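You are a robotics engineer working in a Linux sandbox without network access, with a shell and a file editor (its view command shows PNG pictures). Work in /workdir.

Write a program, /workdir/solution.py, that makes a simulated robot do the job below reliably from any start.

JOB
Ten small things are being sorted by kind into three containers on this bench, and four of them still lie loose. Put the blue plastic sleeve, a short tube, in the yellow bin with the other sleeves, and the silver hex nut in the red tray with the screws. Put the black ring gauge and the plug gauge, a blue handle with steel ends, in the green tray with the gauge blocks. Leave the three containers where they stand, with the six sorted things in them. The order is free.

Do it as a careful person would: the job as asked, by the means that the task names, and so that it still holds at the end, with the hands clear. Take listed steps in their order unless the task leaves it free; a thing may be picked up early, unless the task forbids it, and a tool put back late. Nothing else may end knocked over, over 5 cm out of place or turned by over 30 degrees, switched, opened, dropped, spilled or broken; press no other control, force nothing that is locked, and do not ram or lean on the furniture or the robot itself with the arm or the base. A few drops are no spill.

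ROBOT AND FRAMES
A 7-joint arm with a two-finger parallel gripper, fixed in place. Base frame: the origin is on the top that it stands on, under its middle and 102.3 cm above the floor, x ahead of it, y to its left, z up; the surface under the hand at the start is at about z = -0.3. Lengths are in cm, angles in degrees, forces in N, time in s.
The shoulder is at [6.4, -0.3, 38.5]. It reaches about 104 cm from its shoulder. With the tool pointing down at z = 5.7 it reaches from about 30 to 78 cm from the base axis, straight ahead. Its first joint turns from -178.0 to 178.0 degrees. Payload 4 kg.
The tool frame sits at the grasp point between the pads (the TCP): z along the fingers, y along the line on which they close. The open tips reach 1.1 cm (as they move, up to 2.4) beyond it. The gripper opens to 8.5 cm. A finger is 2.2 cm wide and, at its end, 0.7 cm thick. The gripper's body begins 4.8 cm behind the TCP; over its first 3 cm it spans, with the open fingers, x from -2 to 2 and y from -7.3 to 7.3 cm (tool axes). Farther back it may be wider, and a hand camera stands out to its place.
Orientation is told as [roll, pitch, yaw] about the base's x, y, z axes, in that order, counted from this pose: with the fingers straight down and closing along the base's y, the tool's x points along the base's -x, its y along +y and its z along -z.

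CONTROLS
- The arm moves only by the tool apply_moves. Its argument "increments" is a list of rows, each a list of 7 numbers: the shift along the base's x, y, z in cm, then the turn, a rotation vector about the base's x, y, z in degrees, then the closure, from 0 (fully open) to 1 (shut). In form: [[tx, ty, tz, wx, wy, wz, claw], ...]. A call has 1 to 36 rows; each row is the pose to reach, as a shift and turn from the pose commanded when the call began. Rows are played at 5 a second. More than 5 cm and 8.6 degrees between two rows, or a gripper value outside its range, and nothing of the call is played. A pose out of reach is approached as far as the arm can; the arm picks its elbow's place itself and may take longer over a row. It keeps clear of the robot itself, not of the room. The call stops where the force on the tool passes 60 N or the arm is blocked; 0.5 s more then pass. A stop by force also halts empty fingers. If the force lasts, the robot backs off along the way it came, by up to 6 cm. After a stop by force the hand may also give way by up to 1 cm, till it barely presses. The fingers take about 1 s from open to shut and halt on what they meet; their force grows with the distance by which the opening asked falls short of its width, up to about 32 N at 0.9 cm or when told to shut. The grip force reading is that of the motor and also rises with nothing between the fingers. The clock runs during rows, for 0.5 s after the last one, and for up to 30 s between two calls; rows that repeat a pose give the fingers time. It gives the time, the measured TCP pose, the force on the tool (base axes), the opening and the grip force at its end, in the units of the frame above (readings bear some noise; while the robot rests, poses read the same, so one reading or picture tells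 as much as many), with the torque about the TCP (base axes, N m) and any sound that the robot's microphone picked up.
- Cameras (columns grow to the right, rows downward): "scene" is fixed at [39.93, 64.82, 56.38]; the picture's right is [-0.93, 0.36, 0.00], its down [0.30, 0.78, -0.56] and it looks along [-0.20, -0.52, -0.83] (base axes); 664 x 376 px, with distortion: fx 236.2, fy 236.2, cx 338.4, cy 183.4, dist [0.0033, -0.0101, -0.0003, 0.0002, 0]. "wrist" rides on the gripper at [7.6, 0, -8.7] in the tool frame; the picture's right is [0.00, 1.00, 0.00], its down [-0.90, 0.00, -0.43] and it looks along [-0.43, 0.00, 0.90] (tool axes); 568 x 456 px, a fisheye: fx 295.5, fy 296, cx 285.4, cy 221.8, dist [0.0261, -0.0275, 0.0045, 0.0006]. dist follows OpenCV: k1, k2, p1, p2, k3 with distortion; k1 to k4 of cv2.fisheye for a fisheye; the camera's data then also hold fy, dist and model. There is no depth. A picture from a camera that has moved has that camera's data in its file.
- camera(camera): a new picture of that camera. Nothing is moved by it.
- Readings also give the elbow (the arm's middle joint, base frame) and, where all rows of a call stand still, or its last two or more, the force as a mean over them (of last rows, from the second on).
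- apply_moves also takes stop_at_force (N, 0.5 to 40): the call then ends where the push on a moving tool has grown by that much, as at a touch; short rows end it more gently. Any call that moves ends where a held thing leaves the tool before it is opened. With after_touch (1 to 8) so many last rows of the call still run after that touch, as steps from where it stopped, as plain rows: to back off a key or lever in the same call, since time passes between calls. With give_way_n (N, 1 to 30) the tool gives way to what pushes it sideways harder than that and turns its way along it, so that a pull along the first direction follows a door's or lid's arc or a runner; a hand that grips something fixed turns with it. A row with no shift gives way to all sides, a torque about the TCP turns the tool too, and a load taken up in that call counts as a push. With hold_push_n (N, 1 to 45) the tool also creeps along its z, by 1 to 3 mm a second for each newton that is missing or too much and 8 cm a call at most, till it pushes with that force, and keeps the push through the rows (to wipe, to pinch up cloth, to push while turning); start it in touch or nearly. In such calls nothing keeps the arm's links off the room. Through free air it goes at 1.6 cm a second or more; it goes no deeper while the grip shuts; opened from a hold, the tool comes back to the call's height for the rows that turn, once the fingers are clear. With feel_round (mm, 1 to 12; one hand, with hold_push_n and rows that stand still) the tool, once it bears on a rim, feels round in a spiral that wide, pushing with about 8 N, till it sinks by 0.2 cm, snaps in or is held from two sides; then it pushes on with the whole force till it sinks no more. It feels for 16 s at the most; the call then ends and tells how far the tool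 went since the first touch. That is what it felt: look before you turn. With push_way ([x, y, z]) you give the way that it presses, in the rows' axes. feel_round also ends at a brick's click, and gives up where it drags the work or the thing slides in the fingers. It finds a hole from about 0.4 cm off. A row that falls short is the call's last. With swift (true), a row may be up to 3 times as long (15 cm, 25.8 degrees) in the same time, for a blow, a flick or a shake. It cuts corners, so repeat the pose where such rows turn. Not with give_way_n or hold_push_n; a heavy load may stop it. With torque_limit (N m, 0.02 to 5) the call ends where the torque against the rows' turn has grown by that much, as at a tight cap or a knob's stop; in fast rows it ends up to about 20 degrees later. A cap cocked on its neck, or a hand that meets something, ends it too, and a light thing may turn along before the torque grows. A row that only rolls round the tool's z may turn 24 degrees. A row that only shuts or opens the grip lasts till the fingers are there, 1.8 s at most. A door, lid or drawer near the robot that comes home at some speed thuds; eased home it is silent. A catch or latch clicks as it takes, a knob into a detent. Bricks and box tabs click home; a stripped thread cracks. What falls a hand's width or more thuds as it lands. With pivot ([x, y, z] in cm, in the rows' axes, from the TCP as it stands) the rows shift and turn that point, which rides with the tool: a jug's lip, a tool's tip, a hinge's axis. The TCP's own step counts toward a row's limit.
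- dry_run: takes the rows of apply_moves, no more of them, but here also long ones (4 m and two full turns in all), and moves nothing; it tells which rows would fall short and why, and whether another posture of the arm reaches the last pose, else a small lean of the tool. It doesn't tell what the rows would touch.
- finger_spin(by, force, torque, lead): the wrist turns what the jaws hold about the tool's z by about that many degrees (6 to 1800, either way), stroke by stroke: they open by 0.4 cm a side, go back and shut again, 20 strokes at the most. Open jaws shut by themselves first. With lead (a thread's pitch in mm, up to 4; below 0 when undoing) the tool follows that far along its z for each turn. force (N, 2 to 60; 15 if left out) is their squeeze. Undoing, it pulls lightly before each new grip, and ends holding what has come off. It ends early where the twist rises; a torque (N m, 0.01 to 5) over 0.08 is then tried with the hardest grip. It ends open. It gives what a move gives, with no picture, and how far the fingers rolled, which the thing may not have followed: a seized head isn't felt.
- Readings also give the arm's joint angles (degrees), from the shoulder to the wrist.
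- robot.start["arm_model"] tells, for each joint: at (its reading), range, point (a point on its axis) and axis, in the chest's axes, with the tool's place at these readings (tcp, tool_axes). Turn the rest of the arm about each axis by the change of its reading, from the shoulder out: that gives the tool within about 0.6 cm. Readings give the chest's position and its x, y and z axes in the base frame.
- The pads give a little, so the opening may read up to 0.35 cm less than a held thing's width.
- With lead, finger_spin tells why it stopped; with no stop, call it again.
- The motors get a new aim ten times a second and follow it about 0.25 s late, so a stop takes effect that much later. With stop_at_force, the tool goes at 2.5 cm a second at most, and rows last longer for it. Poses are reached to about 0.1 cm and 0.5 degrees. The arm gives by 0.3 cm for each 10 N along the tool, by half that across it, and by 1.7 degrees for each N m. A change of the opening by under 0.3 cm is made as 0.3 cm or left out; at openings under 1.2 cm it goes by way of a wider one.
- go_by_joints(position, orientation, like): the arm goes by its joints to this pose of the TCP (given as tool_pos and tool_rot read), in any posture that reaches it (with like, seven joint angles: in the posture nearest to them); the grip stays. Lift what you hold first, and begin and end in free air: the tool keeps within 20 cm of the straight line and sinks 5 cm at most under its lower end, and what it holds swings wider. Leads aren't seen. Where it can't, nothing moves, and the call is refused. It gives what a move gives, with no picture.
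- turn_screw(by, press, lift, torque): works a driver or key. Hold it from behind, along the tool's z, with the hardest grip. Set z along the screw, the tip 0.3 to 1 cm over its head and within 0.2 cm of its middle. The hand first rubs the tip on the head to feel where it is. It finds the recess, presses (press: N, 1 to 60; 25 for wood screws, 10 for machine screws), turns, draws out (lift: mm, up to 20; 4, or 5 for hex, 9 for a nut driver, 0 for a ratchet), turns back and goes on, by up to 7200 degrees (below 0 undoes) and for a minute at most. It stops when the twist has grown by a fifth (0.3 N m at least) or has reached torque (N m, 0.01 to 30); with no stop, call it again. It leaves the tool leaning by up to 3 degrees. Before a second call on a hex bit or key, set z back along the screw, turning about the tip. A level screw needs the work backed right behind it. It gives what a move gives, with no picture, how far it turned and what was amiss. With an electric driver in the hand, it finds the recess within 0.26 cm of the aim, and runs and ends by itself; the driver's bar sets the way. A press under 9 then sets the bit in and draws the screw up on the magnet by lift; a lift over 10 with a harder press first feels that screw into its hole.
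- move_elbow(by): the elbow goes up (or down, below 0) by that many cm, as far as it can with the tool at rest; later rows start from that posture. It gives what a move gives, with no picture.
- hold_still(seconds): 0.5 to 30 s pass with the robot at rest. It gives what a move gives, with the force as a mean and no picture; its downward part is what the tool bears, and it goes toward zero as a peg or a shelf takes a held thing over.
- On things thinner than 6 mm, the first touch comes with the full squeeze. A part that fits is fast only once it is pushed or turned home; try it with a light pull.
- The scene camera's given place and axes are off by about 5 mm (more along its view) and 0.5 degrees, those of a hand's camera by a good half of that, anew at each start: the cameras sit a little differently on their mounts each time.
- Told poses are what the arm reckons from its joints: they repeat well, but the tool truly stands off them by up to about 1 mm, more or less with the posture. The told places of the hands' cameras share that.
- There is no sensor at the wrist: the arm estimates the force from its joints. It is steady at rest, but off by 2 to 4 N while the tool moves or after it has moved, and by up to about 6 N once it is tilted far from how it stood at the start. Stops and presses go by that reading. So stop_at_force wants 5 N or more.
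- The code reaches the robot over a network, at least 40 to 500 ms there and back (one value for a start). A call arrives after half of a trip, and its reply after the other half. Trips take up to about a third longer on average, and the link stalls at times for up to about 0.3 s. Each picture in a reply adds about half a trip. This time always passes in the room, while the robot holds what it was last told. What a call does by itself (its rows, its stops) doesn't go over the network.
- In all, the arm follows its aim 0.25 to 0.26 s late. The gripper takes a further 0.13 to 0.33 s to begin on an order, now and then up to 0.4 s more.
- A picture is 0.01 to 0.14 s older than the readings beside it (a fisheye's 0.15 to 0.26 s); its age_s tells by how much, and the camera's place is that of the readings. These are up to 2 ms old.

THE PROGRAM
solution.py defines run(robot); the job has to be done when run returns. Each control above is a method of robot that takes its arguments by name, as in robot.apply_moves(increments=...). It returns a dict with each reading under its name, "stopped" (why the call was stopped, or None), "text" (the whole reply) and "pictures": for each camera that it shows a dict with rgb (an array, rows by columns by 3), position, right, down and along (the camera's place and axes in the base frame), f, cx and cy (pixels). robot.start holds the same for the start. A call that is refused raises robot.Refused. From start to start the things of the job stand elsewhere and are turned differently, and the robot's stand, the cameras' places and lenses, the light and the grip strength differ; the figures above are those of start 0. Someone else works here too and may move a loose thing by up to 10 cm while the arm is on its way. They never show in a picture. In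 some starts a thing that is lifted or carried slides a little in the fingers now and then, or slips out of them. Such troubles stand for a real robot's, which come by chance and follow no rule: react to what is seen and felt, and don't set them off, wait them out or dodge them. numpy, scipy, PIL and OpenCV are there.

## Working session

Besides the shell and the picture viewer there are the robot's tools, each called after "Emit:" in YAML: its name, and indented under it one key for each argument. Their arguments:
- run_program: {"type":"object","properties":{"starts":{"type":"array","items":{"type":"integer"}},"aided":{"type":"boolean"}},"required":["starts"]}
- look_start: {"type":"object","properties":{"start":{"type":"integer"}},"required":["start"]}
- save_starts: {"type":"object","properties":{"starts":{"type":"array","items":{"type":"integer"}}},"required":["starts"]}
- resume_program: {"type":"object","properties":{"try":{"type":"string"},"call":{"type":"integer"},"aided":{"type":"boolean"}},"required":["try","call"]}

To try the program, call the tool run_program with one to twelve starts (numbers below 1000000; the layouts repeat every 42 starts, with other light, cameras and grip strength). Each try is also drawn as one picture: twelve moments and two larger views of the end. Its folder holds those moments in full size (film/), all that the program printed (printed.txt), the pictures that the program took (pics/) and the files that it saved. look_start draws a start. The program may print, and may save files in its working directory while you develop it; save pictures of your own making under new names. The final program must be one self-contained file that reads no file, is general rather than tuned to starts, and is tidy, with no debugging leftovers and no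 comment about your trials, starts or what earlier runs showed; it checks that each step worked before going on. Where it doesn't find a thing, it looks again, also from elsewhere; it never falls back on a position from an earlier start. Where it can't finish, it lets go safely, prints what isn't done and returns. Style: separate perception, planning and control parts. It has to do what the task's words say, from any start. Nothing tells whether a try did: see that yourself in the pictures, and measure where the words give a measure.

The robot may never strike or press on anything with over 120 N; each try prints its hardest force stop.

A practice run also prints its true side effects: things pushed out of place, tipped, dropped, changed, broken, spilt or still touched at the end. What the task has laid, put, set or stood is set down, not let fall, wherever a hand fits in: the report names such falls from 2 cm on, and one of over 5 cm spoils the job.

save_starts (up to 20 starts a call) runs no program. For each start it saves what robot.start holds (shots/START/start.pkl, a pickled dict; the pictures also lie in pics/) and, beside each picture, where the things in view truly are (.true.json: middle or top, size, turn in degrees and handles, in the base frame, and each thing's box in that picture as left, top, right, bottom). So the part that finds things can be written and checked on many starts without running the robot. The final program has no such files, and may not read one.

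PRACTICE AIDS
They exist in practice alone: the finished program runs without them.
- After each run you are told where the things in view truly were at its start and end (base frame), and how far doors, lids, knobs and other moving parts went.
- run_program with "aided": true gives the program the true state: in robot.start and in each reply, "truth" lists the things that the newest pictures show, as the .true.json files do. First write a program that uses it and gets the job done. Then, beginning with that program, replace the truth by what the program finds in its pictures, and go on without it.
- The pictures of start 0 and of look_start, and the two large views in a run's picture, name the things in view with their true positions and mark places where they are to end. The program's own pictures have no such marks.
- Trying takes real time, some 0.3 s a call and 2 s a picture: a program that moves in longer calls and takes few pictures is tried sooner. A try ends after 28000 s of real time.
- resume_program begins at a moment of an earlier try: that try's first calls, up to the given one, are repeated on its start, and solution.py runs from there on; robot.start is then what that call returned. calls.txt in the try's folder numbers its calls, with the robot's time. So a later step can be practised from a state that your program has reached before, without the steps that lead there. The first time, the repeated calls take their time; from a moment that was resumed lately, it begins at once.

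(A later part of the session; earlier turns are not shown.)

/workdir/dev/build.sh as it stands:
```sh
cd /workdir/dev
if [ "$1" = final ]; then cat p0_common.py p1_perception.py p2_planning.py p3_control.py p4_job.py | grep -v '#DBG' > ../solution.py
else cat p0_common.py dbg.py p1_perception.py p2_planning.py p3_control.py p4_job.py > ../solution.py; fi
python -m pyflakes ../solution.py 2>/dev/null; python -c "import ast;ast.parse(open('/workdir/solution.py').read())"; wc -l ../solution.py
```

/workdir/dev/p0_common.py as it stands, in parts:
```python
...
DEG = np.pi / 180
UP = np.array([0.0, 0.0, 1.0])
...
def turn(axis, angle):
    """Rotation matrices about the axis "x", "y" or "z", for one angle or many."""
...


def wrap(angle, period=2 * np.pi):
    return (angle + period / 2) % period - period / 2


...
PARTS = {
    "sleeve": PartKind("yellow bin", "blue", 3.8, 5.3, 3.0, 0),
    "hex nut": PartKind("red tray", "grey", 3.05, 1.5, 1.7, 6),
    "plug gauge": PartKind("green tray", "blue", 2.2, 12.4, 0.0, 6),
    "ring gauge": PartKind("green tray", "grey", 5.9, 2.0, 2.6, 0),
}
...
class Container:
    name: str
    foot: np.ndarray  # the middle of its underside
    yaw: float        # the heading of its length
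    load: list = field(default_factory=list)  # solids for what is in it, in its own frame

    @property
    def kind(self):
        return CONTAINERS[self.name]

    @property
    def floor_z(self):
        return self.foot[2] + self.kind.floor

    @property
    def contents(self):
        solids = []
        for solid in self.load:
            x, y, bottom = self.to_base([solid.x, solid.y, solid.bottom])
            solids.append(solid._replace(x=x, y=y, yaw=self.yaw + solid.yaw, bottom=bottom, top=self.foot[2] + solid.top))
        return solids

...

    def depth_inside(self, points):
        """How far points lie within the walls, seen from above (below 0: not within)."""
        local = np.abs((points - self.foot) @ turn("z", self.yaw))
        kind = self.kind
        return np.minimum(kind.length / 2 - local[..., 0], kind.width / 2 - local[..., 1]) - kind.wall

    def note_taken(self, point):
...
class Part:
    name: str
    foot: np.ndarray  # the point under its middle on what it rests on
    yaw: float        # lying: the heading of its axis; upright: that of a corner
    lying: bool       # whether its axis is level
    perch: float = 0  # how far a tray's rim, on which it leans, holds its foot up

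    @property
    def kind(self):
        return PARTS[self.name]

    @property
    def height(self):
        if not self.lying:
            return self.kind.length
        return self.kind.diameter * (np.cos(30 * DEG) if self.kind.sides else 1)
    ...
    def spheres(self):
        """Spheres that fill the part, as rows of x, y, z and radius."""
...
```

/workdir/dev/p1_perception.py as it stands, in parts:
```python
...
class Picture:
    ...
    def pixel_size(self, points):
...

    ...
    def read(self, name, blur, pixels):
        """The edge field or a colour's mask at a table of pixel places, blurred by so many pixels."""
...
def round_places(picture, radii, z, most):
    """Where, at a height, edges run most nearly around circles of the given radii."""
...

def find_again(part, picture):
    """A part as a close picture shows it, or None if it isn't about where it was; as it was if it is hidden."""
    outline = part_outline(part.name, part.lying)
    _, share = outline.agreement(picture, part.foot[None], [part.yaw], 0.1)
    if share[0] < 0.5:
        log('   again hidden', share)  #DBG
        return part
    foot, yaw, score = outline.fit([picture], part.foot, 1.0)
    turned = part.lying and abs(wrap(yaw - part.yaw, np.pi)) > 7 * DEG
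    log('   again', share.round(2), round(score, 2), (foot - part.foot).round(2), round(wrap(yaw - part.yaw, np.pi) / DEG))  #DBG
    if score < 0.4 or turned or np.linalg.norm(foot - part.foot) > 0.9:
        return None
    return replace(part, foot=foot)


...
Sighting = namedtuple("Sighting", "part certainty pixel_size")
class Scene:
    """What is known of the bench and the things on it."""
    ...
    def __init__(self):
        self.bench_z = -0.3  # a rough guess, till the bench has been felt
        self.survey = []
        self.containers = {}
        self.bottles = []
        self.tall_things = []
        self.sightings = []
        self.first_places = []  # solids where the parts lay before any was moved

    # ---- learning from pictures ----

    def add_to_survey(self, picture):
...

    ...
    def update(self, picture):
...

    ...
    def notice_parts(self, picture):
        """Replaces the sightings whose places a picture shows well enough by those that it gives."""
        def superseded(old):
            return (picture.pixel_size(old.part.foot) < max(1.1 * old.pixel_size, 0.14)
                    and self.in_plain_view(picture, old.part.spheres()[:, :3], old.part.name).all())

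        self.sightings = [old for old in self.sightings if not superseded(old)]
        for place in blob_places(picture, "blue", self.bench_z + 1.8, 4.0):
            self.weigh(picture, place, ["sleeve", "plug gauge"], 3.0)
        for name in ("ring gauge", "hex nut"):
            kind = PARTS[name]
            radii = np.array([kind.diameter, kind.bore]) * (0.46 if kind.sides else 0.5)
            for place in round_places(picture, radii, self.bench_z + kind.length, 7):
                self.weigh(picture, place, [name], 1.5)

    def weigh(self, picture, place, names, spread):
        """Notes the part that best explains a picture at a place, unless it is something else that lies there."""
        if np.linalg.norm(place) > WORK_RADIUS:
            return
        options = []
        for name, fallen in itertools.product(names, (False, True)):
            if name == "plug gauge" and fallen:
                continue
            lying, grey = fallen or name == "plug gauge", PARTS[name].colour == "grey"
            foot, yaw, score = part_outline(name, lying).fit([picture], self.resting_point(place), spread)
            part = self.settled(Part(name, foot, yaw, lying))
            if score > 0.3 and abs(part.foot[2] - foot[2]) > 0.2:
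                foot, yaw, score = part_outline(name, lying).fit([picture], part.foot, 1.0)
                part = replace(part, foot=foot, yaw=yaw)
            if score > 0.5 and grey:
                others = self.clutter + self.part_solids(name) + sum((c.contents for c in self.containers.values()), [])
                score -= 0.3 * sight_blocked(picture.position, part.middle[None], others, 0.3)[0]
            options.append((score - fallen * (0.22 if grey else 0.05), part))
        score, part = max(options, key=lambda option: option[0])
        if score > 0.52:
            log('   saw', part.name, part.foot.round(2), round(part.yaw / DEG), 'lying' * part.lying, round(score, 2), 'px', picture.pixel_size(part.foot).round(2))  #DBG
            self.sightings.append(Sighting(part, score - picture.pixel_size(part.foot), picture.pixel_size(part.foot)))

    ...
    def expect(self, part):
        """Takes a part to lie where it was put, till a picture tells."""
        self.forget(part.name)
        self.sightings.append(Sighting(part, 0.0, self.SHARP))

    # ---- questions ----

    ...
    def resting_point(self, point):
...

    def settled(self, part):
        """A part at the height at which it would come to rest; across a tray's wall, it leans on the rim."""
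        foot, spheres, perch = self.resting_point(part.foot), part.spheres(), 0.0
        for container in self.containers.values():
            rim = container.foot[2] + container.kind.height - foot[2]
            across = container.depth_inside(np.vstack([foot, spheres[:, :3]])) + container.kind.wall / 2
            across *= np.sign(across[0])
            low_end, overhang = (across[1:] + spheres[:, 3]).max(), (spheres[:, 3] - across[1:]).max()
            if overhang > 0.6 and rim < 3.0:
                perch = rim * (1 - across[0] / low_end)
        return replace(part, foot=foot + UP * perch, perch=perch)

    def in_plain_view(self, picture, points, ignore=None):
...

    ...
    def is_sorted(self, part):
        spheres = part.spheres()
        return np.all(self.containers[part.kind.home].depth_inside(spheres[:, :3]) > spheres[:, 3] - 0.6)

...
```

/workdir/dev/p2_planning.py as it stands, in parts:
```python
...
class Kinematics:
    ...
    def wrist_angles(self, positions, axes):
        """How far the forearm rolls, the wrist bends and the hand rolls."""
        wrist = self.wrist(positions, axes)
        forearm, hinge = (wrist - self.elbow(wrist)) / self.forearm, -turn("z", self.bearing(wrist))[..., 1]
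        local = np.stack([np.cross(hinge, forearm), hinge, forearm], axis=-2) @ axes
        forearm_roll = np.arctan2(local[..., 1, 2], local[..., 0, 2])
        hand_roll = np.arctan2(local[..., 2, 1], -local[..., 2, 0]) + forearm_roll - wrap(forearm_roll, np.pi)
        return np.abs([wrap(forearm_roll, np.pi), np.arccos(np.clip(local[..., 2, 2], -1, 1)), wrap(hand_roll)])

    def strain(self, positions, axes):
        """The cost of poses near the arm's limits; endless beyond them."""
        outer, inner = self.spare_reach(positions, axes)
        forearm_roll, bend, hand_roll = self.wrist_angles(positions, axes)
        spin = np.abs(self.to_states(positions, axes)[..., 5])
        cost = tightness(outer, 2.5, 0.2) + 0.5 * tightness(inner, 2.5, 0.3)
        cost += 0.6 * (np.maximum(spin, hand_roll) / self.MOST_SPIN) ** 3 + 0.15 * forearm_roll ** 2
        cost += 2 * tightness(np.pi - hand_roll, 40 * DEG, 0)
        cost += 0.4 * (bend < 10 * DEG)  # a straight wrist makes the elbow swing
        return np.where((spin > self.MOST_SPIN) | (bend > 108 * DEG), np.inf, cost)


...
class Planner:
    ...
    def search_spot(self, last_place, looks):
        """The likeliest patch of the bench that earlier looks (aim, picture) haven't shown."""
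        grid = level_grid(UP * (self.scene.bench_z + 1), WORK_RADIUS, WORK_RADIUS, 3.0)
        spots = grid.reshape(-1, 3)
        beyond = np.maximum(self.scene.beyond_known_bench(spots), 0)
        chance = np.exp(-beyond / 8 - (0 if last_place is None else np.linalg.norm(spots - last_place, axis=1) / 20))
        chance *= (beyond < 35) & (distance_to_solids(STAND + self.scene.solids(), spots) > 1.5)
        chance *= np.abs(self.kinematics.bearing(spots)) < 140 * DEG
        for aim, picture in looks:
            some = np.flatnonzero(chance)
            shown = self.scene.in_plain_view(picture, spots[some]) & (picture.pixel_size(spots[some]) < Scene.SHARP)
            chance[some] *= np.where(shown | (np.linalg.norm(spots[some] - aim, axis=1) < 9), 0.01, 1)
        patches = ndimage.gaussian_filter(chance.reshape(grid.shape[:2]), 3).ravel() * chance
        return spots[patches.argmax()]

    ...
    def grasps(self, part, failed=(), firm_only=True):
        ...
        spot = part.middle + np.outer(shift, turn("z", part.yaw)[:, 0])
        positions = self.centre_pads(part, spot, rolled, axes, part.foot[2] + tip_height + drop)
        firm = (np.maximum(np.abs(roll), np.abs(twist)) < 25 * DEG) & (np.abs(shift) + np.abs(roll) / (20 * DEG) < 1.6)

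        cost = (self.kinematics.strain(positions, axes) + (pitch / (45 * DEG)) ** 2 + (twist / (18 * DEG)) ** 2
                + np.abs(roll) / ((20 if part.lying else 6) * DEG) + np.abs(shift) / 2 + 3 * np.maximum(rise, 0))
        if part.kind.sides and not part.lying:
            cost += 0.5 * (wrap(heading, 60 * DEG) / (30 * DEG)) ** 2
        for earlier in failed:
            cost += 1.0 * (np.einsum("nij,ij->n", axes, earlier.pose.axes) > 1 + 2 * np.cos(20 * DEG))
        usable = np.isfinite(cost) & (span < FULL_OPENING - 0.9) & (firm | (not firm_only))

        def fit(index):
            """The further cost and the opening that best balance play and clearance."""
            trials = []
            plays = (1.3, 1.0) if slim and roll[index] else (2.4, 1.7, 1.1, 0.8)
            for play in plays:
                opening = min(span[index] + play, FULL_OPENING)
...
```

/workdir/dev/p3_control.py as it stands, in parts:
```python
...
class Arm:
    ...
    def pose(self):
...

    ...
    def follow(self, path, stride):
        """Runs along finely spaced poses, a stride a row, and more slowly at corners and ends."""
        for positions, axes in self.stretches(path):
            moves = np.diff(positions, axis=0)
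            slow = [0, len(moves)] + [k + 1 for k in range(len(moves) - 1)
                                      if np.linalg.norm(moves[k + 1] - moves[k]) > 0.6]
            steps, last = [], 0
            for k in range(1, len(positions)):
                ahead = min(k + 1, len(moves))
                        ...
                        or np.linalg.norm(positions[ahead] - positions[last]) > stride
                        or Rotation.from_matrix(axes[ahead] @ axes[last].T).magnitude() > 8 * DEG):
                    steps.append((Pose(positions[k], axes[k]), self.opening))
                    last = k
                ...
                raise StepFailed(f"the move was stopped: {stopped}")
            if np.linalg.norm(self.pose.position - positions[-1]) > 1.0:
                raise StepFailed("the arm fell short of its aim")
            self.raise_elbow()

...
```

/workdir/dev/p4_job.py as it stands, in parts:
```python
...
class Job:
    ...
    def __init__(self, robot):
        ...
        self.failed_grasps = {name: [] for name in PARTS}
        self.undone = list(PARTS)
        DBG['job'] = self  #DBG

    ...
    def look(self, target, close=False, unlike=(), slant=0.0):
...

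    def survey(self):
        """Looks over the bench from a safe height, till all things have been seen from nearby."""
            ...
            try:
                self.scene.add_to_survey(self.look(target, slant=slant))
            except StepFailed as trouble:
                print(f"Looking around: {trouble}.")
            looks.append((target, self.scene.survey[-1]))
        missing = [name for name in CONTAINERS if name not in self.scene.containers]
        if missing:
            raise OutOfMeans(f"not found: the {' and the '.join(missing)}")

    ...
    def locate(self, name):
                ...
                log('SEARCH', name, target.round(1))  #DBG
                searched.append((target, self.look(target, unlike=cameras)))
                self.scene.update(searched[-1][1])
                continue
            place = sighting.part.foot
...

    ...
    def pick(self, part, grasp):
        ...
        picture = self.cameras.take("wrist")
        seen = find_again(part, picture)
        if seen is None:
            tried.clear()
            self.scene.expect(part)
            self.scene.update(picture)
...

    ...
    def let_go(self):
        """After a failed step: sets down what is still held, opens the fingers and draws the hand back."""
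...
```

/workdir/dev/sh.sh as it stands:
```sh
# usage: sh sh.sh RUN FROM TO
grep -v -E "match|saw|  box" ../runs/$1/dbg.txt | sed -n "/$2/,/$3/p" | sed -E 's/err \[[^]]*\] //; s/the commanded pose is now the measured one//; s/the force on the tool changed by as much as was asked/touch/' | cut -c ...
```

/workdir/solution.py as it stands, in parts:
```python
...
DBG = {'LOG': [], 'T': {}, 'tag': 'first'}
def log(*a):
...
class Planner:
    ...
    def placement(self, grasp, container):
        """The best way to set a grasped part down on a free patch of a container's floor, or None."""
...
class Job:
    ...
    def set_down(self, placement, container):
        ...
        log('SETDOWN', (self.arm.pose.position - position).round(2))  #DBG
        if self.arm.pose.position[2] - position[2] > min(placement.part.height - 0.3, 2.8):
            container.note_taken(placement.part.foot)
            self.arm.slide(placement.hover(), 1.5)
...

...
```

View /workdir/runs/012_start61/film.png

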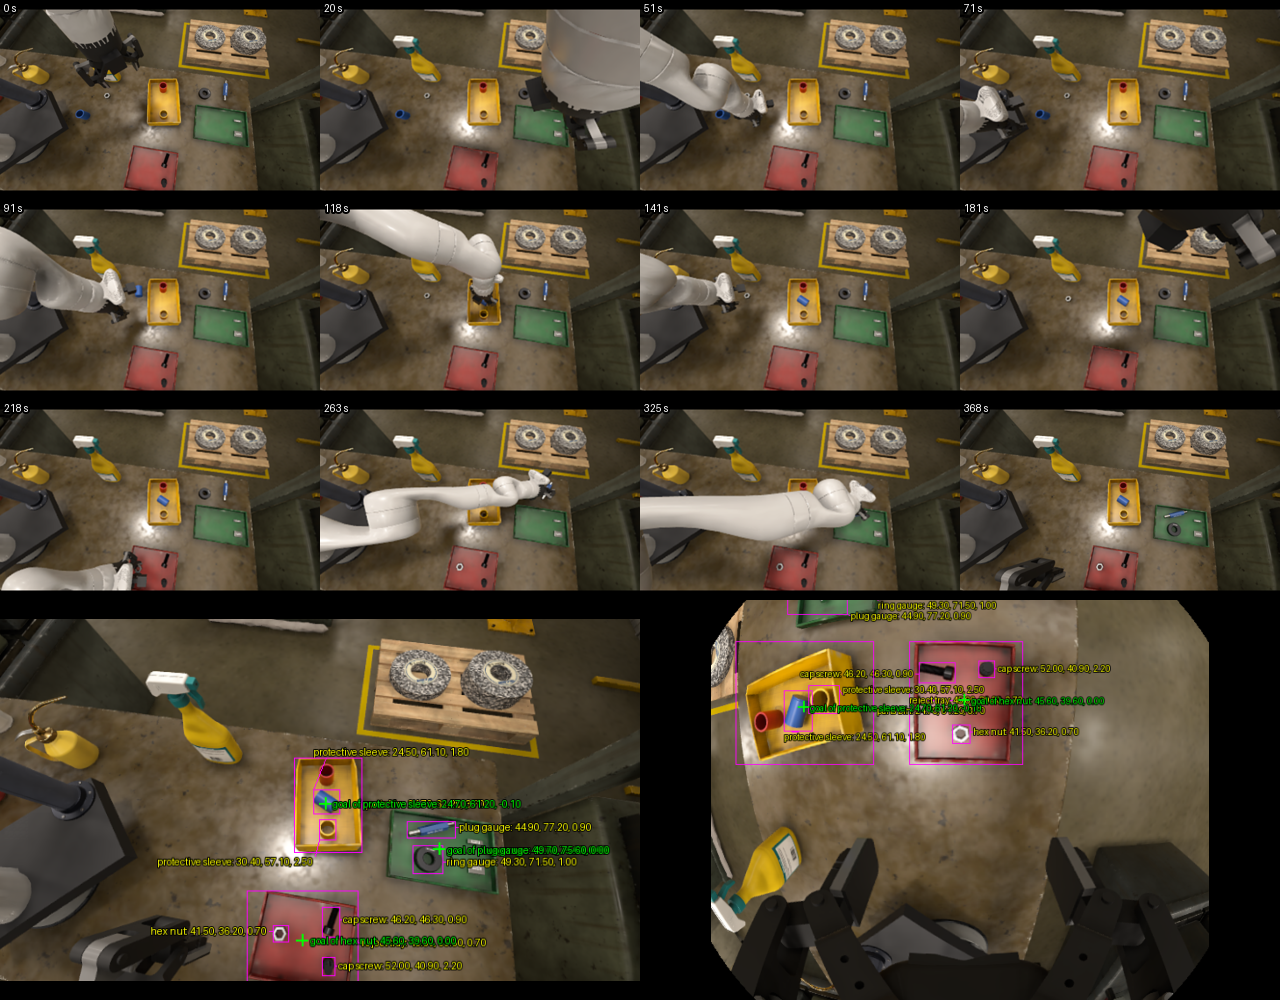

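```bash
cd /workdir/dev && cp -r ../dev /tmp/dev_bak12 2>/dev/null; cat > ed.py <<'EOF'
def sub(f,a,b,n=1):
    s=open(f).read(); assert s.count(a)>=1,(f,a); assert n==0 or s.count(a)==n,(f,a,s.count(a)); open(f,'w').write(s.replace(a,b))
P0,P1,P2,P3,P4='p0_common.py','p1_perception.py','p2_planning.py','p3_control.py','p4_job.py'
EOF
python - <<'EOF'
exec(open('ed.py').read())
sub(P0,'''    perch: float = 0  # how far a tray's rim, on which it leans, holds its foot up
''','''    perch: float = 0  # how far a tray's rim, on which it leans, holds its foot up
    rim: float = 0    # the heading of that rim
''')
sub(P0,'''    def depth_inside(self, points):
        """How far points lie within the walls, seen from above (below 0: not within)."""
        local = np.abs((points - self.foot) @ turn("z", self.yaw))
        kind = self.kind
        return np.minimum(kind.length / 2 - local[..., 0], kind.width / 2 - local[..., 1]) - kind.wall
''','''    def wall_distances(self, points):
        """How far points lie within the end walls and within the side walls, seen from above."""
        kind, local = self.kind, (points - self.foot) @ turn("z", self.yaw)
        return np.array([kind.length, kind.width]) / 2 - kind.wall - np.abs(local[..., :2])

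    def depth_inside(self, points):
        return self.wall_distances(points).min(axis=-1)

    def wall_heading(self, point):
        return self.yaw + np.pi / 2 * (self.wall_distances(point).argmin() == 0)
''')
sub(P0,'''    @property
    def middle(self):
''','''    @property
    def slack(self):
        """How far its spheres may stand out beyond it; the plug gauge's ends differ in length."""
        return 1.7 if self.name == "plug gauge" else 0.7

    @property
    def middle(self):
''')
sub(P1,'''def find_again(part, picture):
    """A part as a close picture shows it, or None if it isn't about where it was; as it was if it is hidden."""
''','''def find_again(part, picture, askew):
    """A part as a close picture shows it, or None if it isn't about where it was.

    One that is hidden, or may lie askew and matches roughly, is taken to lie where it did.
    """
''')
sub(P1,'''    if score < 0.4 or turned or np.linalg.norm(foot - part.foot) > 0.9:
        return None
''','''    if score < 0.4 or turned or np.linalg.norm(foot - part.foot) > 0.9:
        return part if askew and score > 0.25 else None
''')
sub(P1,'''        self.first_places = []  # solids where the parts lay before any was moved
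''','''        self.first_places = []  # solids where the parts lay before any was moved
        self.expected = {}      # where each part was last left
''')
sub(P1,'''            for place in round_places(picture, radii, self.bench_z + kind.length, 7):
                self.weigh(picture, place, [name], 1.5)
''','''            places = round_places(picture, radii, self.bench_z + kind.length, 7)
            if name in self.expected:
                on_edge = round_places(picture, [kind.length / 2], self.bench_z + 0.8 * kind.diameter, 12)
                places += [place for place in on_edge if self.may_have_fallen(name, place)]
            for place in places:
                self.weigh(picture, place, [name], 1.5)
''')
sub(P1,'''            options.append((score - fallen * (0.22 if grey else 0.05), part))
''','''            # Many things look like a grey part on its edge, so that needs a reason.
            unlikely = grey and not self.may_have_fallen(name, place)
            options.append((score - fallen * (0.22 if unlikely else 0.03), part))
''')
sub(P1,'''        self.sightings.append(Sighting(part, 0.0, self.SHARP))
''','''        self.sightings.append(Sighting(part, 0.0, self.SHARP))
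        self.expected[part.name] = part.foot
''')
sub(P1,'''        foot, spheres, perch = self.resting_point(part.foot), part.spheres(), 0.0
''','''        foot, spheres = self.resting_point(part.foot), part.spheres()
''')
sub(P1,'''            if overhang > 0.6 and rim < 3.0:
                perch = rim * (1 - across[0] / low_end)
        return replace(part, foot=foot + UP * perch, perch=perch)
''','''            if overhang > part.slack and rim < 3.0:
                perch = rim * (1 - across[0] / low_end)
                return replace(part, foot=foot + UP * perch, perch=perch, rim=container.wall_heading(foot))
        return replace(part, foot=foot)

    def may_have_fallen(self, name, place):
        return name in self.expected and np.linalg.norm(place - self.expected[name]) < 9.0
''')
sub(P1,'spheres[:, 3] - 0.6)','spheres[:, 3] - part.slack)')
sub(P2,'''        """How far the forearm rolls, the wrist bends and the hand rolls."""''','''        """How far the forearm rolls, the wrist bends, in all and downward, and the hand rolls."""''')
sub(P2,'''        return np.abs([wrap(forearm_roll, np.pi), np.arccos(np.clip(local[..., 2, 2], -1, 1)), wrap(hand_roll)])
''','''        bend, droop = np.arccos(np.clip(local[..., 2, 2], -1, 1)), np.arctan2(-local[..., 0, 2], local[..., 2, 2])
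        return wrap(forearm_roll, np.pi), bend, droop, np.abs(wrap(hand_roll))
''')
sub(P2,'forearm_roll, bend, hand_roll = self','forearm_roll, bend, droop, hand_roll = self')
sub(P2,'''        cost += 0.4 * (bend < 10 * DEG)  # a straight wrist makes the elbow swing
''','''        cost += np.clip(1 - droop / (20 * DEG), 0, 1.3) ** 2  # passing a straight wrist makes the elbow swing
''')
sub(P2,'''        for earlier in failed:
''','''        if part.perch and not part.lying:
            cost += 4 * np.cos(part.yaw + heading - part.rim) ** 2  # only along the rim do its sides stay upright
        for earlier in failed:
''')
sub(P2,'''        """The likeliest patch of the bench that earlier looks (aim, picture) haven't shown."""''','''        """The likeliest patch of the bench that earlier looks (aim, picture or None) haven't shown."""''')
sub(P2,'''            shown = self.scene.in_plain_view(picture, spots[some]) & (picture.pixel_size(spots[some]) < Scene.SHARP)
            chance[some] *= np.where(shown | (np.linalg.norm(spots[some] - aim, axis=1) < 9), 0.01, 1)
''','''            done = np.linalg.norm(spots[some] - aim, axis=1) < 9
            if picture:
                done |= self.scene.in_plain_view(picture, spots[some]) & (picture.pixel_size(spots[some]) < Scene.SHARP)
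            chance[some[done]] *= 0.01
''')
sub(P3,'''            if np.linalg.norm(self.pose.position - positions[-1]) > 1.0:
''','''            position, reached = self.pose
            if np.linalg.norm(position - positions[-1]) > 1.0 or angle_between(reached, axes[-1]) > 5 * DEG:
''')
sub(P3,'Rotation.from_matrix(axes[ahead] @ axes[last].T).magnitude() > 8 * DEG','angle_between(axes[ahead], axes[last]) > 8 * DEG')
sub(P2,'''(np.einsum("nij,ij->n", axes, earlier.pose.axes) > 1 + 2 * np.cos(20 * DEG))''','(angle_between(axes, earlier.pose.axes) < 20 * DEG)')
sub(P0,'''def wrap(angle''','''def angle_between(axes, others):
    """The angle of the turn that takes one set of axes to another."""
    return np.arccos(np.clip((np.sum(axes * others, axis=(-2, -1)) - 1) / 2, -1, 1))


def wrap(angle''')
sub(P4,'''        self.undone = list(PARTS)
''','''        self.doubted = set()      # the parts that have failed the last check before a grasp
        self.undone = list(PARTS)
''')
sub(P4,'''    def survey(self):''','''    def try_look(self, target, **how):
        """A picture of a place, or None where the hand can't bring the camera there."""
        try:
            return self.look(target, **how)
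        except StepFailed as trouble:
            print(f"Looking around: {trouble}.")
            log('FAILED look', target.round(1), trouble)  #DBG
            self.let_go()
            return None

    def survey(self):''')
sub(P4,'''            try:
                self.scene.add_to_survey(self.look(target, slant=slant))
            except StepFailed as trouble:
                print(f"Looking around: {trouble}.")
            looks.append((target, self.scene.survey[-1]))
''','''            picture = self.try_look(target, slant=slant)
            looks.append((target, picture))
            if picture:
                self.scene.add_to_survey(picture)
''')
sub(P4,'''                searched.append((target, self.look(target, unlike=cameras)))
                self.scene.update(searched[-1][1])
''','''                picture = self.try_look(target, unlike=cameras)
                searched.append((target, picture))
                if picture:
                    self.scene.update(picture)
''')
sub(P4,'''        seen = find_again(part, picture)
        if seen is None:
            tried.clear()
''','''        seen = find_again(part, picture, askew=part.perch > 0 or part.name in self.doubted)
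        if seen is None:
            tried.pop()
            self.doubted.add(part.name)
''')
EOF
sh build.sh; sed -i "s/^DBG\['drop'\] = \[\].*/DBG['drop'] = list(PARTS)/" ../solution.py; (timeout 500 python offplan.py 1 40 | tail -8)
```

```text
1889 ../solution.py
9 hex nut [ 1.7 25.7] yaw 164  r 26 loc [72. -6.] noapproach [(7.4, 0.1)] 1s
27 plug gauge [98.6 43.3] yaw 169 ly r 102 loc [-12. -18.] noplan [] 0s
30 {'ok': 31, 'noapproach': 1, 'noplan': 1} 212
```

```bash
cd /workdir/dev && python - <<'EOF'
exec(open('ed.py').read())
sub(P4,'''        seen = find_again(part, picture, askew=part.perch > 0 or part.name in self.doubted)
        if seen is None:
            tried.pop()
            self.doubted.add(part.name)
''','''        seen = find_again(part, picture, askew=part.perch > 0 or part.name in self.doubted)
        if seen is None:
            if part.name not in self.doubted:
                tried.clear()
            self.doubted.add(part.name)
''')
sub(P4,'''        if self.arm.pose.position[2] - position[2] > min(placement.part.height - 0.3, 2.8):
''','''        if self.arm.pose.position[2] - position[2] > min(placement.part.height + placement.part.perch - 0.3, 2.8):
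''')
EOF
sh build.sh; sed -i "s/^DBG\['drop'\] = \[\].*/DBG['drop'] = list(PARTS)/" ../solution.py
```

```text
1890 ../solution.py
```

Emit:
run_program:
  starts: [84,87,96,61,98,99]
  aided: true

```text
start 84: the program ran to its end; ended at 242 s after 133 calls; force stops 0; side effects: sleeve was dropped, not set down; protective sleeve was let fall 8 cm into its place; picture: runs/013_start84/film.png
truly, at the start (base frame, cm): protective sleeve middle [15.7, 60.7, 2.3], turned -92.0 degrees; yellow parts bin top [38.4, 27.5, 0.1], turned 98.0 degrees; hex nut middle [28.9, 63.8, 0.4], turned -61.0 degrees; reject tray top [8.4, 28.7, 0.2], turned 88.0 degrees; ring gauge middle [48.3, 8.8, 0.7], turned -84.0 degrees; pass tray top [30.3, -0.2, 0.2], turned 88.0 degrees; plug gauge middle [48.1, -13.4, 0.6], turned -63.0 degrees; spray bottle trigger middle [49.5, 53.3, 22.2], turned to -0.0 degrees (shut 0.0, open 20.0); protective sleeve middle [45.4, 28.4, 2.7], turned 88.0 degrees; parts bin middle [38.4, 27.5, 3.9], turned 98.0 degrees; protective sleeve middle [31.5, 26.5, 2.7], turned 88.0 degrees; spray bottle middle [49.7, 57.0, 13.2], turned 88.0 degrees
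truly, at the end (base frame, cm): protective sleeve middle [34.8, 27.9, 1.9], turned -154.0 degrees; yellow parts bin top [38.4, 27.5, 0.1], turned 98.0 degrees; hex nut middle [10.4, 30.7, 0.9], turned -84.0 degrees; reject tray top [8.4, 28.7, 0.2], turned 88.0 degrees; ring gauge middle [32.5, -1.1, 1.2], turned -124.0 degrees; pass tray top [30.3, -0.2, 0.2], turned 88.0 degrees; plug gauge middle [30.9, 4.9, 1.1], turned 36.0 degrees; cap screw middle [12.6, 23.4, 1.2], turned 88.0 degrees; cap screw middle [4.7, 23.4, 2.4], turned 88.0 degrees; reject tray middle [8.4, 28.7, 0.9], turned 88.0 degrees; protective sleeve middle [31.3, 26.5, 2.7], turned 87.0 degrees; parts bin middle [38.4, 27.5, 3.9], turned 98.0 degrees
truly, parts that move: spray bottle trigger turns from 0 (shut) to 20 (open) degrees: -0 at the start, -0 to -0 on the way, -0 at the end
The sleeve: test drop.
The hex nut: test drop.
The plug gauge: test drop.
The ring gauge: test drop.

start 87: the program ran to its end; ended at 302 s after 171 calls; force stops 0; side effects: none; picture: runs/013_start87/film.png
truly, at the start (base frame, cm): protective sleeve middle [42.0, 40.1, 2.0], turned 153.0 degrees; yellow parts bin top [53.1, 10.9, -0.3], turned 60.0 degrees; hex nut middle [34.8, 49.5, 0.1], turned -38.0 degrees; reject tray top [30.0, 30.0, -0.2], turned 50.0 degrees; ring gauge middle [52.0, -11.3, 0.3], turned 137.0 degrees; pass tray top [29.8, -6.2, -0.2], turned 50.0 degrees; plug gauge middle [41.8, -26.0, 0.3], turned 53.0 degrees; gauge block middle [27.0, -14.3, 0.3], turned 50.0 degrees; pass tray middle [29.8, -6.2, 0.5], turned 50.0 degrees; protective sleeve middle [59.2, 7.4, 2.4], turned 50.0 degrees; gauge block middle [22.4, -10.4, 0.3], turned 50.0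 degrees; parts bin middle [53.1, 10.9, 3.6], turned 60.0 degrees; protective sleeve middle [47.0, 14.4, 2.4], turned 50.0 degrees
truly, at the end (base frame, cm): protective sleeve middle [54.0, 10.5, 1.6], turned 21.0 degrees; yellow parts bin top [53.1, 10.9, -0.3], turned 61.0 degrees; hex nut middle [33.0, 33.8, 0.6], turned -11.0 degrees; reject tray top [30.0, 30.0, -0.2], turned 50.0 degrees; ring gauge middle [30.9, -7.8, 0.8], turned 75.0 degrees; pass tray top [29.8, -6.2, -0.2], turned 50.0 degrees; plug gauge middle [33.5, -2.6, 0.8], turned -2.0 degrees; cap screw middle [23.8, 28.0, 2.0], turned 50.0 degrees; cap screw middle [30.1, 23.3, 0.8], turned 50.0 degrees; reject tray middle [30.0, 30.0, 0.5], turned 50.0 degrees; protective sleeve middle [47.0, 14.4, 2.4], turned 50.0 degrees; parts bin middle [53.1, 10.9, 3.6], turned 61.0 degrees
truly, parts that move: spray bottle trigger turns from 0 (shut) to 20 (open) degrees: -0 at the start, -0 to -0 on the way, -0 at the end
The sleeve: test drop.
The hex nut: test drop.
The plug gauge: the move was stopped: stopped in row 4: the held thing left the tool; the commanded pose is now the measured one.
The ring gauge: it didn't come up with the hand.
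The ring gauge: it didn't come up with the hand.
The ring gauge: test drop.

start 96: the program ran to its end; ended at 249 s after 134 calls; force stops 0; side effects: plug gauge was let fall 3 cm into its place; picture: runs/013_start96/film.png
truly, at the start (base frame, cm): protective sleeve middle [56.4, 13.6, 2.2], turned 81.0 degrees; yellow parts bin top [48.5, -4.1, 0.0], turned 49.0 degrees; hex nut middle [63.2, 34.6, 0.3], turned -170.0 degrees; reject tray top [29.5, 19.1, 0.1], turned 39.0 degrees; ring gauge middle [44.9, -21.7, 0.6], turned -116.0 degrees; pass tray top [22.4, -16.4, 0.1], turned 39.0 degrees; plug gauge middle [10.3, -29.4, 0.5], turned 152.0 degrees; protective sleeve middle [53.9, -8.7, 2.6], turned 39.0 degrees; parts bin middle [48.5, -4.1, 3.8], turned 49.0 degrees; protective sleeve middle [43.2, 0.4, 2.6], turned 39.0 degrees; pass tray middle [22.4, -16.4, 0.8], turned 39.0 degrees; gauge block middle [18.2, -23.8, 0.5], turned 39.0 degrees
truly, at the end (base frame, cm): protective sleeve middle [49.4, -4.5, 2.6], turned -81.0 degrees; yellow parts bin top [48.5, -4.1, 0.0], turned 49.0 degrees; hex nut middle [31.3, 20.5, 0.8], turned 140.0 degrees; reject tray top [29.5, 19.1, 0.1], turned 39.0 degrees; ring gauge middle [22.2, -17.2, 1.1], turned -122.0 degrees; pass tray top [22.4, -16.4, 0.1], turned 39.0 degrees; plug gauge middle [15.4, -24.2, 1.0], turned 129.0 degrees; cap screw middle [23.1, 18.3, 2.3], turned 39.0 degrees; cap screw middle [28.4, 12.5, 1.0], turned 39.0 degrees; reject tray middle [29.5, 19.1, 0.8], turned 39.0 degrees; protective sleeve middle [43.2, 0.4, 2.6], turned 39.0 degrees; parts bin middle [48.5, -4.1, 3.8], turned 49.0 degrees
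truly, parts that move: spray bottle trigger turns from 0 (shut) to 20 (open) degrees: -0 at the start, -0 to -0 on the way, -0 at the end
The sleeve: test drop.
The hex nut: test drop.
The plug gauge: test drop.
The ring gauge: test drop.

start 61: the program ran to its end; ended at 299 s after 159 calls; force stops 0; side effects: sleeve was dropped, not set down; protective sleeve was let fall 7 cm into its place; hex nut was let fall 3 cm into its place; picture: runs/013_start61/film.png
truly, at the start (base frame, cm): protective sleeve middle [7.5, 26.9, 2.1], turned 143.0 degrees; yellow parts bin top [24.7, 61.1, -0.1], turned -126.0 degrees; hex nut middle [4.6, 40.2, 0.2], turned -60.0 degrees; reject tray top [45.6, 39.6, 0.0], turned -136.0 degrees; ring gauge middle [33.9, 80.8, 0.5], turned 159.0 degrees; pass tray top [49.7, 75.6, 0.0], turned -136.0 degrees; plug gauge middle [39.2, 90.6, 0.4], turned -51.0 degrees; spray bottle trigger middle [-1.2, 50.0, 22.0], turned to -0.0 degrees (shut 0.0, open 20.0); parts bin middle [24.7, 61.1, 3.7], turned -126.0 degrees; protective sleeve middle [30.4, 57.0, 2.5], turned -136.0 degrees; protective sleeve middle [19.1, 65.3, 2.5], turned -136.0 degrees; spray bottle middle [-3.8, 47.5, 13.0], turned -136.0 degrees; cap screw middle [46.2, 46.3, 0.9], turned -136.0 degrees; reject tray middle [45.6, 39.6, 0.7], turned -136.0 degrees; cap screw middle [52.0, 40.9, 2.2], turned -136.0 degrees
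truly, at the end (base frame, cm): protective sleeve middle [25.5, 61.5, 2.5], turned 177.0 degrees; yellow parts bin top [24.7, 61.1, -0.1], turned -126.0 degrees; hex nut middle [39.5, 37.7, 0.7], turned -41.0 degrees; reject tray top [45.6, 39.6, 0.0], turned -136.0 degrees; ring gauge middle [43.9, 72.6, 1.0], turned 145.0 degrees; pass tray top [49.7, 75.6, 0.0], turned -136.0 degrees; plug gauge middle [49.9, 73.1, 0.9], turned -116.0 degrees; reject tray middle [45.6, 39.6, 0.7], turned -136.0 degrees; cap screw middle [52.0, 40.9, 2.2], turned -136.0 degrees; cap screw middle [46.2, 46.3, 0.9], turned -136.0 degrees; protective sleeve middle [30.4, 57.0, 2.5], turned -136.0 degrees; parts bin middle [24.7, 61.1, 3.7], turned -126.0 degrees
truly, parts that move: spray bottle trigger turns from 0 (shut) to 20 (open) degrees: -0 at the start, -0 to -0 on the way, -0 at the end
The sleeve: test drop.
The hex nut: test drop.
The plug gauge: the fingers shut to 0.8 cm, not to its width.
The plug gauge: test drop.
The ring gauge: it didn't come up with the hand.
The ring gauge: test drop.

start 98: the program ran to its end; ended at 311 s after 162 calls; force stops 0; side effects: none; picture: runs/013_start98/film.png
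truly, at the start (base frame, cm): protective sleeve middle [63.5, 36.1, 1.9], turned 14.0 degrees; yellow parts bin top [52.2, 5.3, -0.4], turned 54.0 degrees; hex nut middle [70.1, 16.9, 0.0], turned 22.0 degrees; reject tray top [31.3, 26.7, -0.3], turned 44.0 degrees; ring gauge middle [46.1, -16.7, 0.2], turned -48.0 degrees; pass tray top [27.3, -9.3, -0.3], turned 44.0 degrees; plug gauge middle [19.9, -39.3, 0.2], turned -68.0 degrees; reject tray middle [31.3, 26.7, 0.4], turned 44.0 degrees; cap screw middle [30.7, 20.1, 0.7], turned 44.0 degrees; cap screw middle [24.9, 25.4, 1.9], turned 44.0 degrees; protective sleeve middle [46.5, 9.4, 2.3], turned 44.0 degrees; parts bin middle [52.2, 5.3, 3.5], turned 54.0 degrees; spray bottle trigger middle [78.0, 16.5, 21.7], turned to -0.0 degrees (shut 0.0, open 20.0); protective sleeve middle [57.9, 1.2, 2.3], turned 44.0 degrees; spray bottle middle [80.6, 19.0, 12.7], turned 44.0 degrees
truly, at the end (base frame, cm): protective sleeve middle [51.5, 4.6, 1.5], turned -90.0 degrees; yellow parts bin top [52.2, 5.3, -0.4], turned 54.0 degrees; hex nut middle [34.8, 30.3, 0.5], turned 177.0 degrees; reject tray top [31.3, 26.7, -0.3], turned 44.0 degrees; ring gauge middle [28.1, -10.9, 0.7], turned -136.0 degrees; pass tray top [27.3, -9.3, -0.3], turned 44.0 degrees; plug gauge middle [31.4, -5.9, 0.7], turned -9.0 degrees; cap screw middle [24.9, 25.4, 1.9], turned 44.0 degrees; cap screw middle [30.7, 20.1, 0.7], turned 44.0 degrees; reject tray middle [31.3, 26.7, 0.4], turned 44.0 degrees; protective sleeve middle [46.5, 9.4, 2.3], turned 44.0 degrees; parts bin middle [52.2, 5.3, 3.5], turned 54.0 degrees
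truly, parts that move: spray bottle trigger turns from 0 (shut) to 20 (open) degrees: -0 at the start, -0 to -0 on the way, -0 at the end
The sleeve: test drop.
The hex nut: test drop.
The plug gauge: test drop.
The ring gauge: test drop.

start 99: the program ran to its end; ended at 314 s after 168 calls; force stops 0; side effects: none; picture: runs/013_start99/film.png
truly, at the start (base frame, cm): protective sleeve middle [27.8, 74.9, 2.3], turned -141.0 degrees; yellow parts bin top [35.1, 41.0, 0.0], turned 97.0 degrees; hex nut middle [16.6, 43.7, 0.4], turned 89.0 degrees; reject tray top [5.1, 42.5, 0.1], turned 87.0 degrees; ring gauge middle [40.9, 16.3, 0.6], turned 109.0 degrees; pass tray top [26.7, 13.4, 0.1], turned 87.0 degrees; plug gauge middle [42.5, 3.4, 0.6], turned 68.0 degrees; gauge block middle [29.3, 5.2, 0.6], turned 87.0 degrees; pass tray middle [26.7, 13.4, 0.8], turned 87.0 degrees; gauge block middle [23.3, 5.5, 0.6], turned 87.0 degrees
truly, at the end (base frame, cm): protective sleeve middle [35.0, 41.2, 2.7], turned -34.0 degrees; yellow parts bin top [35.1, 41.0, 0.0], turned 97.0 degrees; hex nut middle [11.1, 45.4, 1.7], turned 87.0 degrees; reject tray top [5.1, 42.5, 0.1], turned 87.0 degrees; ring gauge middle [26.7, 11.4, 1.1], turned -163.0 degrees; pass tray top [26.7, 13.4, 0.1], turned 87.0 degrees; plug gauge middle [27.6, 18.8, 1.1], turned 28.0 degrees; cap screw middle [9.3, 37.2, 1.1], turned 87.0 degrees; cap screw middle [1.4, 37.2, 2.3], turned 87.0 degrees; reject tray middle [5.1, 42.5, 0.8], turned 87.0 degrees; protective sleeve middle [28.2, 40.1, 2.7], turned 87.0 degrees; parts bin middle [35.1, 41.0, 3.9], turned 97.0 degrees; pass tray middle [26.7, 13.4, 0.8], turned 87.0 degrees
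truly, parts that move: spray bottle trigger turns from 0 (shut) to 20 (open) degrees: -0 at the start, -0 to -0 on the way, -0 at the end
The sleeve: it no longer lies where it was seen.
The sleeve: test drop.
The hex nut: test drop.
Looking around: there is no clear way for the hand.
The plug gauge: test drop.
The ring gauge: test drop.
```

```bash
cd /workdir/runs && for r in 0*_start*; do [ -f $r/dbg.txt ] && grep -E "^PLAN|FAILED|SETDOWN" $r/dbg.txt | awk -v r=$r '/^PLAN ring/{p=$0; getline; if (p ~ /, -?10.0, 0.0, 0.0, [0-9.]+, [0-9.]+\]/ || $0 ~ /come up|left/) print r, substr(p,17,45), "=>", substr($0,1,70)}'; done | grep -E "^0(0[7-9]|1)"; cd ../dev; sh sh.sh 013_start87 "PLAN ring" "TESTDROP" | grep -B4 "FAILED ring" | cut -c1-150;  grep -B3 "FAILED look" ../runs/013_start99/dbg.txt | cut -c1-200
```

```text
011_start62 [30.0, -60.0, -10.0, 0.0, 0.0, 8.3, 4.3]  pla => FAILED ring gauge it didn't come up with the hand
011_start62 [30.0, -45.0, -10.0, 0.0, 0.0, 8.3, 3.2]  pla => FAILED ring gauge the move was stopped: stopped in row 6: the held thi
011_start62 [20.0, -25.0, 0.0, 0.0, 0.0, 8.3, 0.5]  place => FAILED ring gauge it didn't come up with the hand
012_start61 [90.0, -25.0, -10.0, 0.0, 0.0, 8.3, 2.0]  pla => FAILED ring gauge it didn't come up with the hand
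012_start61 [80.0, -35.0, -10.0, 0.0, 0.0, 8.3, 2.3]  pla => FAILED TESTDROP ring gauge 0.9
012_start61 [60.0, -30.0, -10.0, 0.0, 0.0, 8.3, 3.8]  pla => SETDOWN [ 0.02 -0.06 -0.29]
012_start86 [340.0, -20.0, 0.0, 0.0, 0.0, 8.3, 0.2]  plac => FAILED ring gauge the move was stopped: stopped in row 12: the held th
012_start86 [30.0, -20.0, 0.0, 0.0, 0.0, 8.3, 0.9]  place => FAILED ring gauge it didn't come up with the hand
013_start61 [90.0, -30.0, 0.0, 0.0, 0.0, 8.3, 1.0]  place => FAILED ring gauge it didn't come up with the hand
013_start61 [100.0, -40.0, 10.0, 0.0, 0.0, 8.3, 6.0]  pla => SETDOWN [ 0.04 -0.05  0.75]
013_start84 [340.0, 20.0, -10.0, 0.0, 0.0, 8.3, 4.0]  pla => SETDOWN [-0.03  0.02  1.45]
013_start87 [350.0, 20.0, 0.0, 0.0, 0.0, 8.3, 0.2]  place => FAILED ring gauge it didn't come up with the hand
013_start87 [350.0, 20.0, 0.0, 0.0, 0.0, 8.3, 0.2]  place => FAILED ring gauge it didn't come up with the hand
013_start87 [300.0, 10.0, -10.0, 0.0, 0.0, 8.3, 4.4]  pla => SETDOWN [-0.04  0.01  1.5 ]
013_start96 [330.0, 10.0, 10.0, 0.0, 0.0, 8.3, 4.3]  plac => SETDOWN [-0.01 -0.01  1.62]
013_start98 [320.0, 20.0, -10.0, 0.0, 0.0, 8.3, 3.6]  pla => SETDOWN [0.   0.04 0.07]
ERR ring gauge [ 0.22 -0.07 -0.03] 0 False 0 perch 0
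   mv t=230.4 n=10 [52.63, -11.43, 1.61] F [-0.8, -1.3, -0.5] w 8.52/8.30 ff 0 [-11, 67, 4, 74, -3, 59, 5] G 
   mv t=231.6 n=3 [52.52, -11.49, 1.75] F [-1.0, -1.4, 0.3] w 5.88/4.50 ff 39 [-11, 66, 4, 74, -3, 59, 6]  
   mv t=233.0 n=3 [52.77, -11.44, 4.61] F [-0.3, -0.9, -0.4] w 4.52/4.50 ff 0 [-11, 64, 4, 74, -3, 62, 6]  ['stopped in row 3: the held thing left the
FAILED ring gauge it didn't come up with the hand
--
ERR ring gauge [ 0.05  0.04 -0.03] 0 False 0 perch 0
   mv t=244.9 n=10 [52.21, -11.74, 1.74] F [0.0, -1.4, 1.1] w 8.52/8.30 ff 0 [-12, 66, 4, 75, -3, 59, 6] G 
   mv t=246.1 n=3 [52.35, -11.73, 1.66] F [0.2, -1.5, 0.9] w 5.88/4.50 ff 38 [-11, 66, 4, 75, -3, 59, 6]  
   mv t=247.6 n=3 [52.45, -11.73, 4.67] F [-0.5, -0.7, 0.0] w 4.52/4.50 ff 0 [-11, 64, 4, 75, -3, 62, 6]  ['stopped in row 3: the held thing left the 
FAILED ring gauge it didn't come up with the hand
   box green tray 0.08 0.44
   saw sleeve [3.475e+01 4.142e+01 2.000e-02] 0  0.69 px 0.19
SEARCH hex nut [-6.  18.   0.6]
FAILED look [-6.  18.   0.6] there is no clear way for the hand
```

```bash
cd /workdir/runs && for r in 0*_start*; do [ -f $r/dbg.txt ] && grep -E "^PLAN|FAILED.*(come up|left the|shut to)" $r/dbg.txt | awk -v r=$r 'BEGIN{s=""; f=0} /^PLAN/{split($0,a,/[][,]/); s=s" "substr($2,1,1)"("a[3]+0")"} /FAILED/{f=1; s=s (($0~/come up/)?"UP!":($0~/shut/)?"SHUT!":"LEFT!")} END{if(f)print r,s; else n++}'; done; ls -d 0*_start* | wc -l; grep -h "left the tool" 013_start87/dbg.txt | cut -c1-260
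```

```text
006_start27  s(5) h(0) r(-30) p(-60)LEFT! p(-40)
007_start6  s(10)LEFT! s(0) h(0) p(-25) r(-25) r(-25)
008_start49  s(5) h(15) p(-45)LEFT! r(-25)
009_start43  s(-5) s(-15) s(15) h(0)LEFT! h(0)LEFT! p(-15) r(0) s(-15)
009_start50  s(10) s(0) h(30)UP! h(30)LEFT! h(5) p(-40)LEFT! p(-50) p(-30) r(-25)
011_start62  s(0) h(25) p(-40) r(-60)UP! r(-45)LEFT! r(-25)UP! r(-25)
011_start63  s(15) h(15)LEFT! h(0)LEFT! h(-5)UP! h(-5) p(-40) p(-30)LEFT! r(-15)
011_start67  s(-5)LEFT! s(5) h(-5) p(-20) r(-15)
011_start69  s(0) s(15)LEFT! s(0) h(5) p(-55) p(-35) r(-35)
011_start71  s(10) h(15) r(-35) r(-20) p(-40)SHUT! p(-50)
012_start61  s(15) s(0) h(15) h(-25)LEFT! h(-20) p(-45)SHUT! p(-55)UP! p(-50) r(-25)UP! r(-35) r(-30)
012_start86  s(5) s(5) h(15)SHUT! h(-5) h(5) p(-35) p(-30) r(-20)LEFT! r(-20)UP! r(-20)
012_start87  s(0) s(0) h(0) p(0)LEFT! p(0) r(0) r(0) r(0) r(0) r(0) r(0) r(0) r(0) r(0) r(0) r(0) r(0) r(0) r(0) r(0) r(0) r(0) r(0) r(0) r(0) r(0)
012_start96  s(5) s(15) h(0)UP! h(0) p(10) p(30) p(30) p(30) p(30) p(30) p(30) r(5) r(-10) p(30)SHUT! p(50) p(40) p(40) p(40) p(30)SHUT! p(50) p(40) p(30)SHUT! p(40) p(40) p(40) p(40) p(30)SHUT!
013_start61  s(15) h(15) p(-45)SHUT! p(-60) r(-30)UP! r(-30) r(-40) p(-40)
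013_start87  s(0) s(0) h(0) h(0) p(15)LEFT! p(15) r(20)UP! r(20)UP! r(20) r(10)
61
   mv t=187.3 n=4 [35.97, -10.01, 8.07] err [-0.02 -0.07  0.07] F [-0.3, -1.2, -0.2] w 0.77/0.80 ff 0 [-15, 44, 2, 120, 2, 28, 12]  ['stopped in row 4: the held thing left the tool; the commanded pose is now the measured one']
FAILED plug gauge the move was stopped: stopped in row 4: the held thing left the tool; the commanded pose is now the measured one
   mv t=233.0 n=3 [52.77, -11.44, 4.61] err [ 0.02  0.02 -0.05] F [-0.3, -0.9, -0.4] w 4.52/4.50 ff 0 [-11, 64, 4, 74, -3, 62, 6]  ['stopped in row 3: the held thing left the tool; the commanded pose is now the measured one']
   mv t=247.6 n=3 [52.45, -11.73, 4.67] err [-0.03  0.03  0.01] F [-0.5, -0.7, 0.0] w 4.52/4.50 ff 0 [-11, 64, 4, 75, -3, 62, 6]  ['stopped in row 3: the held thing left the tool; the commanded pose is now the measured one']
```

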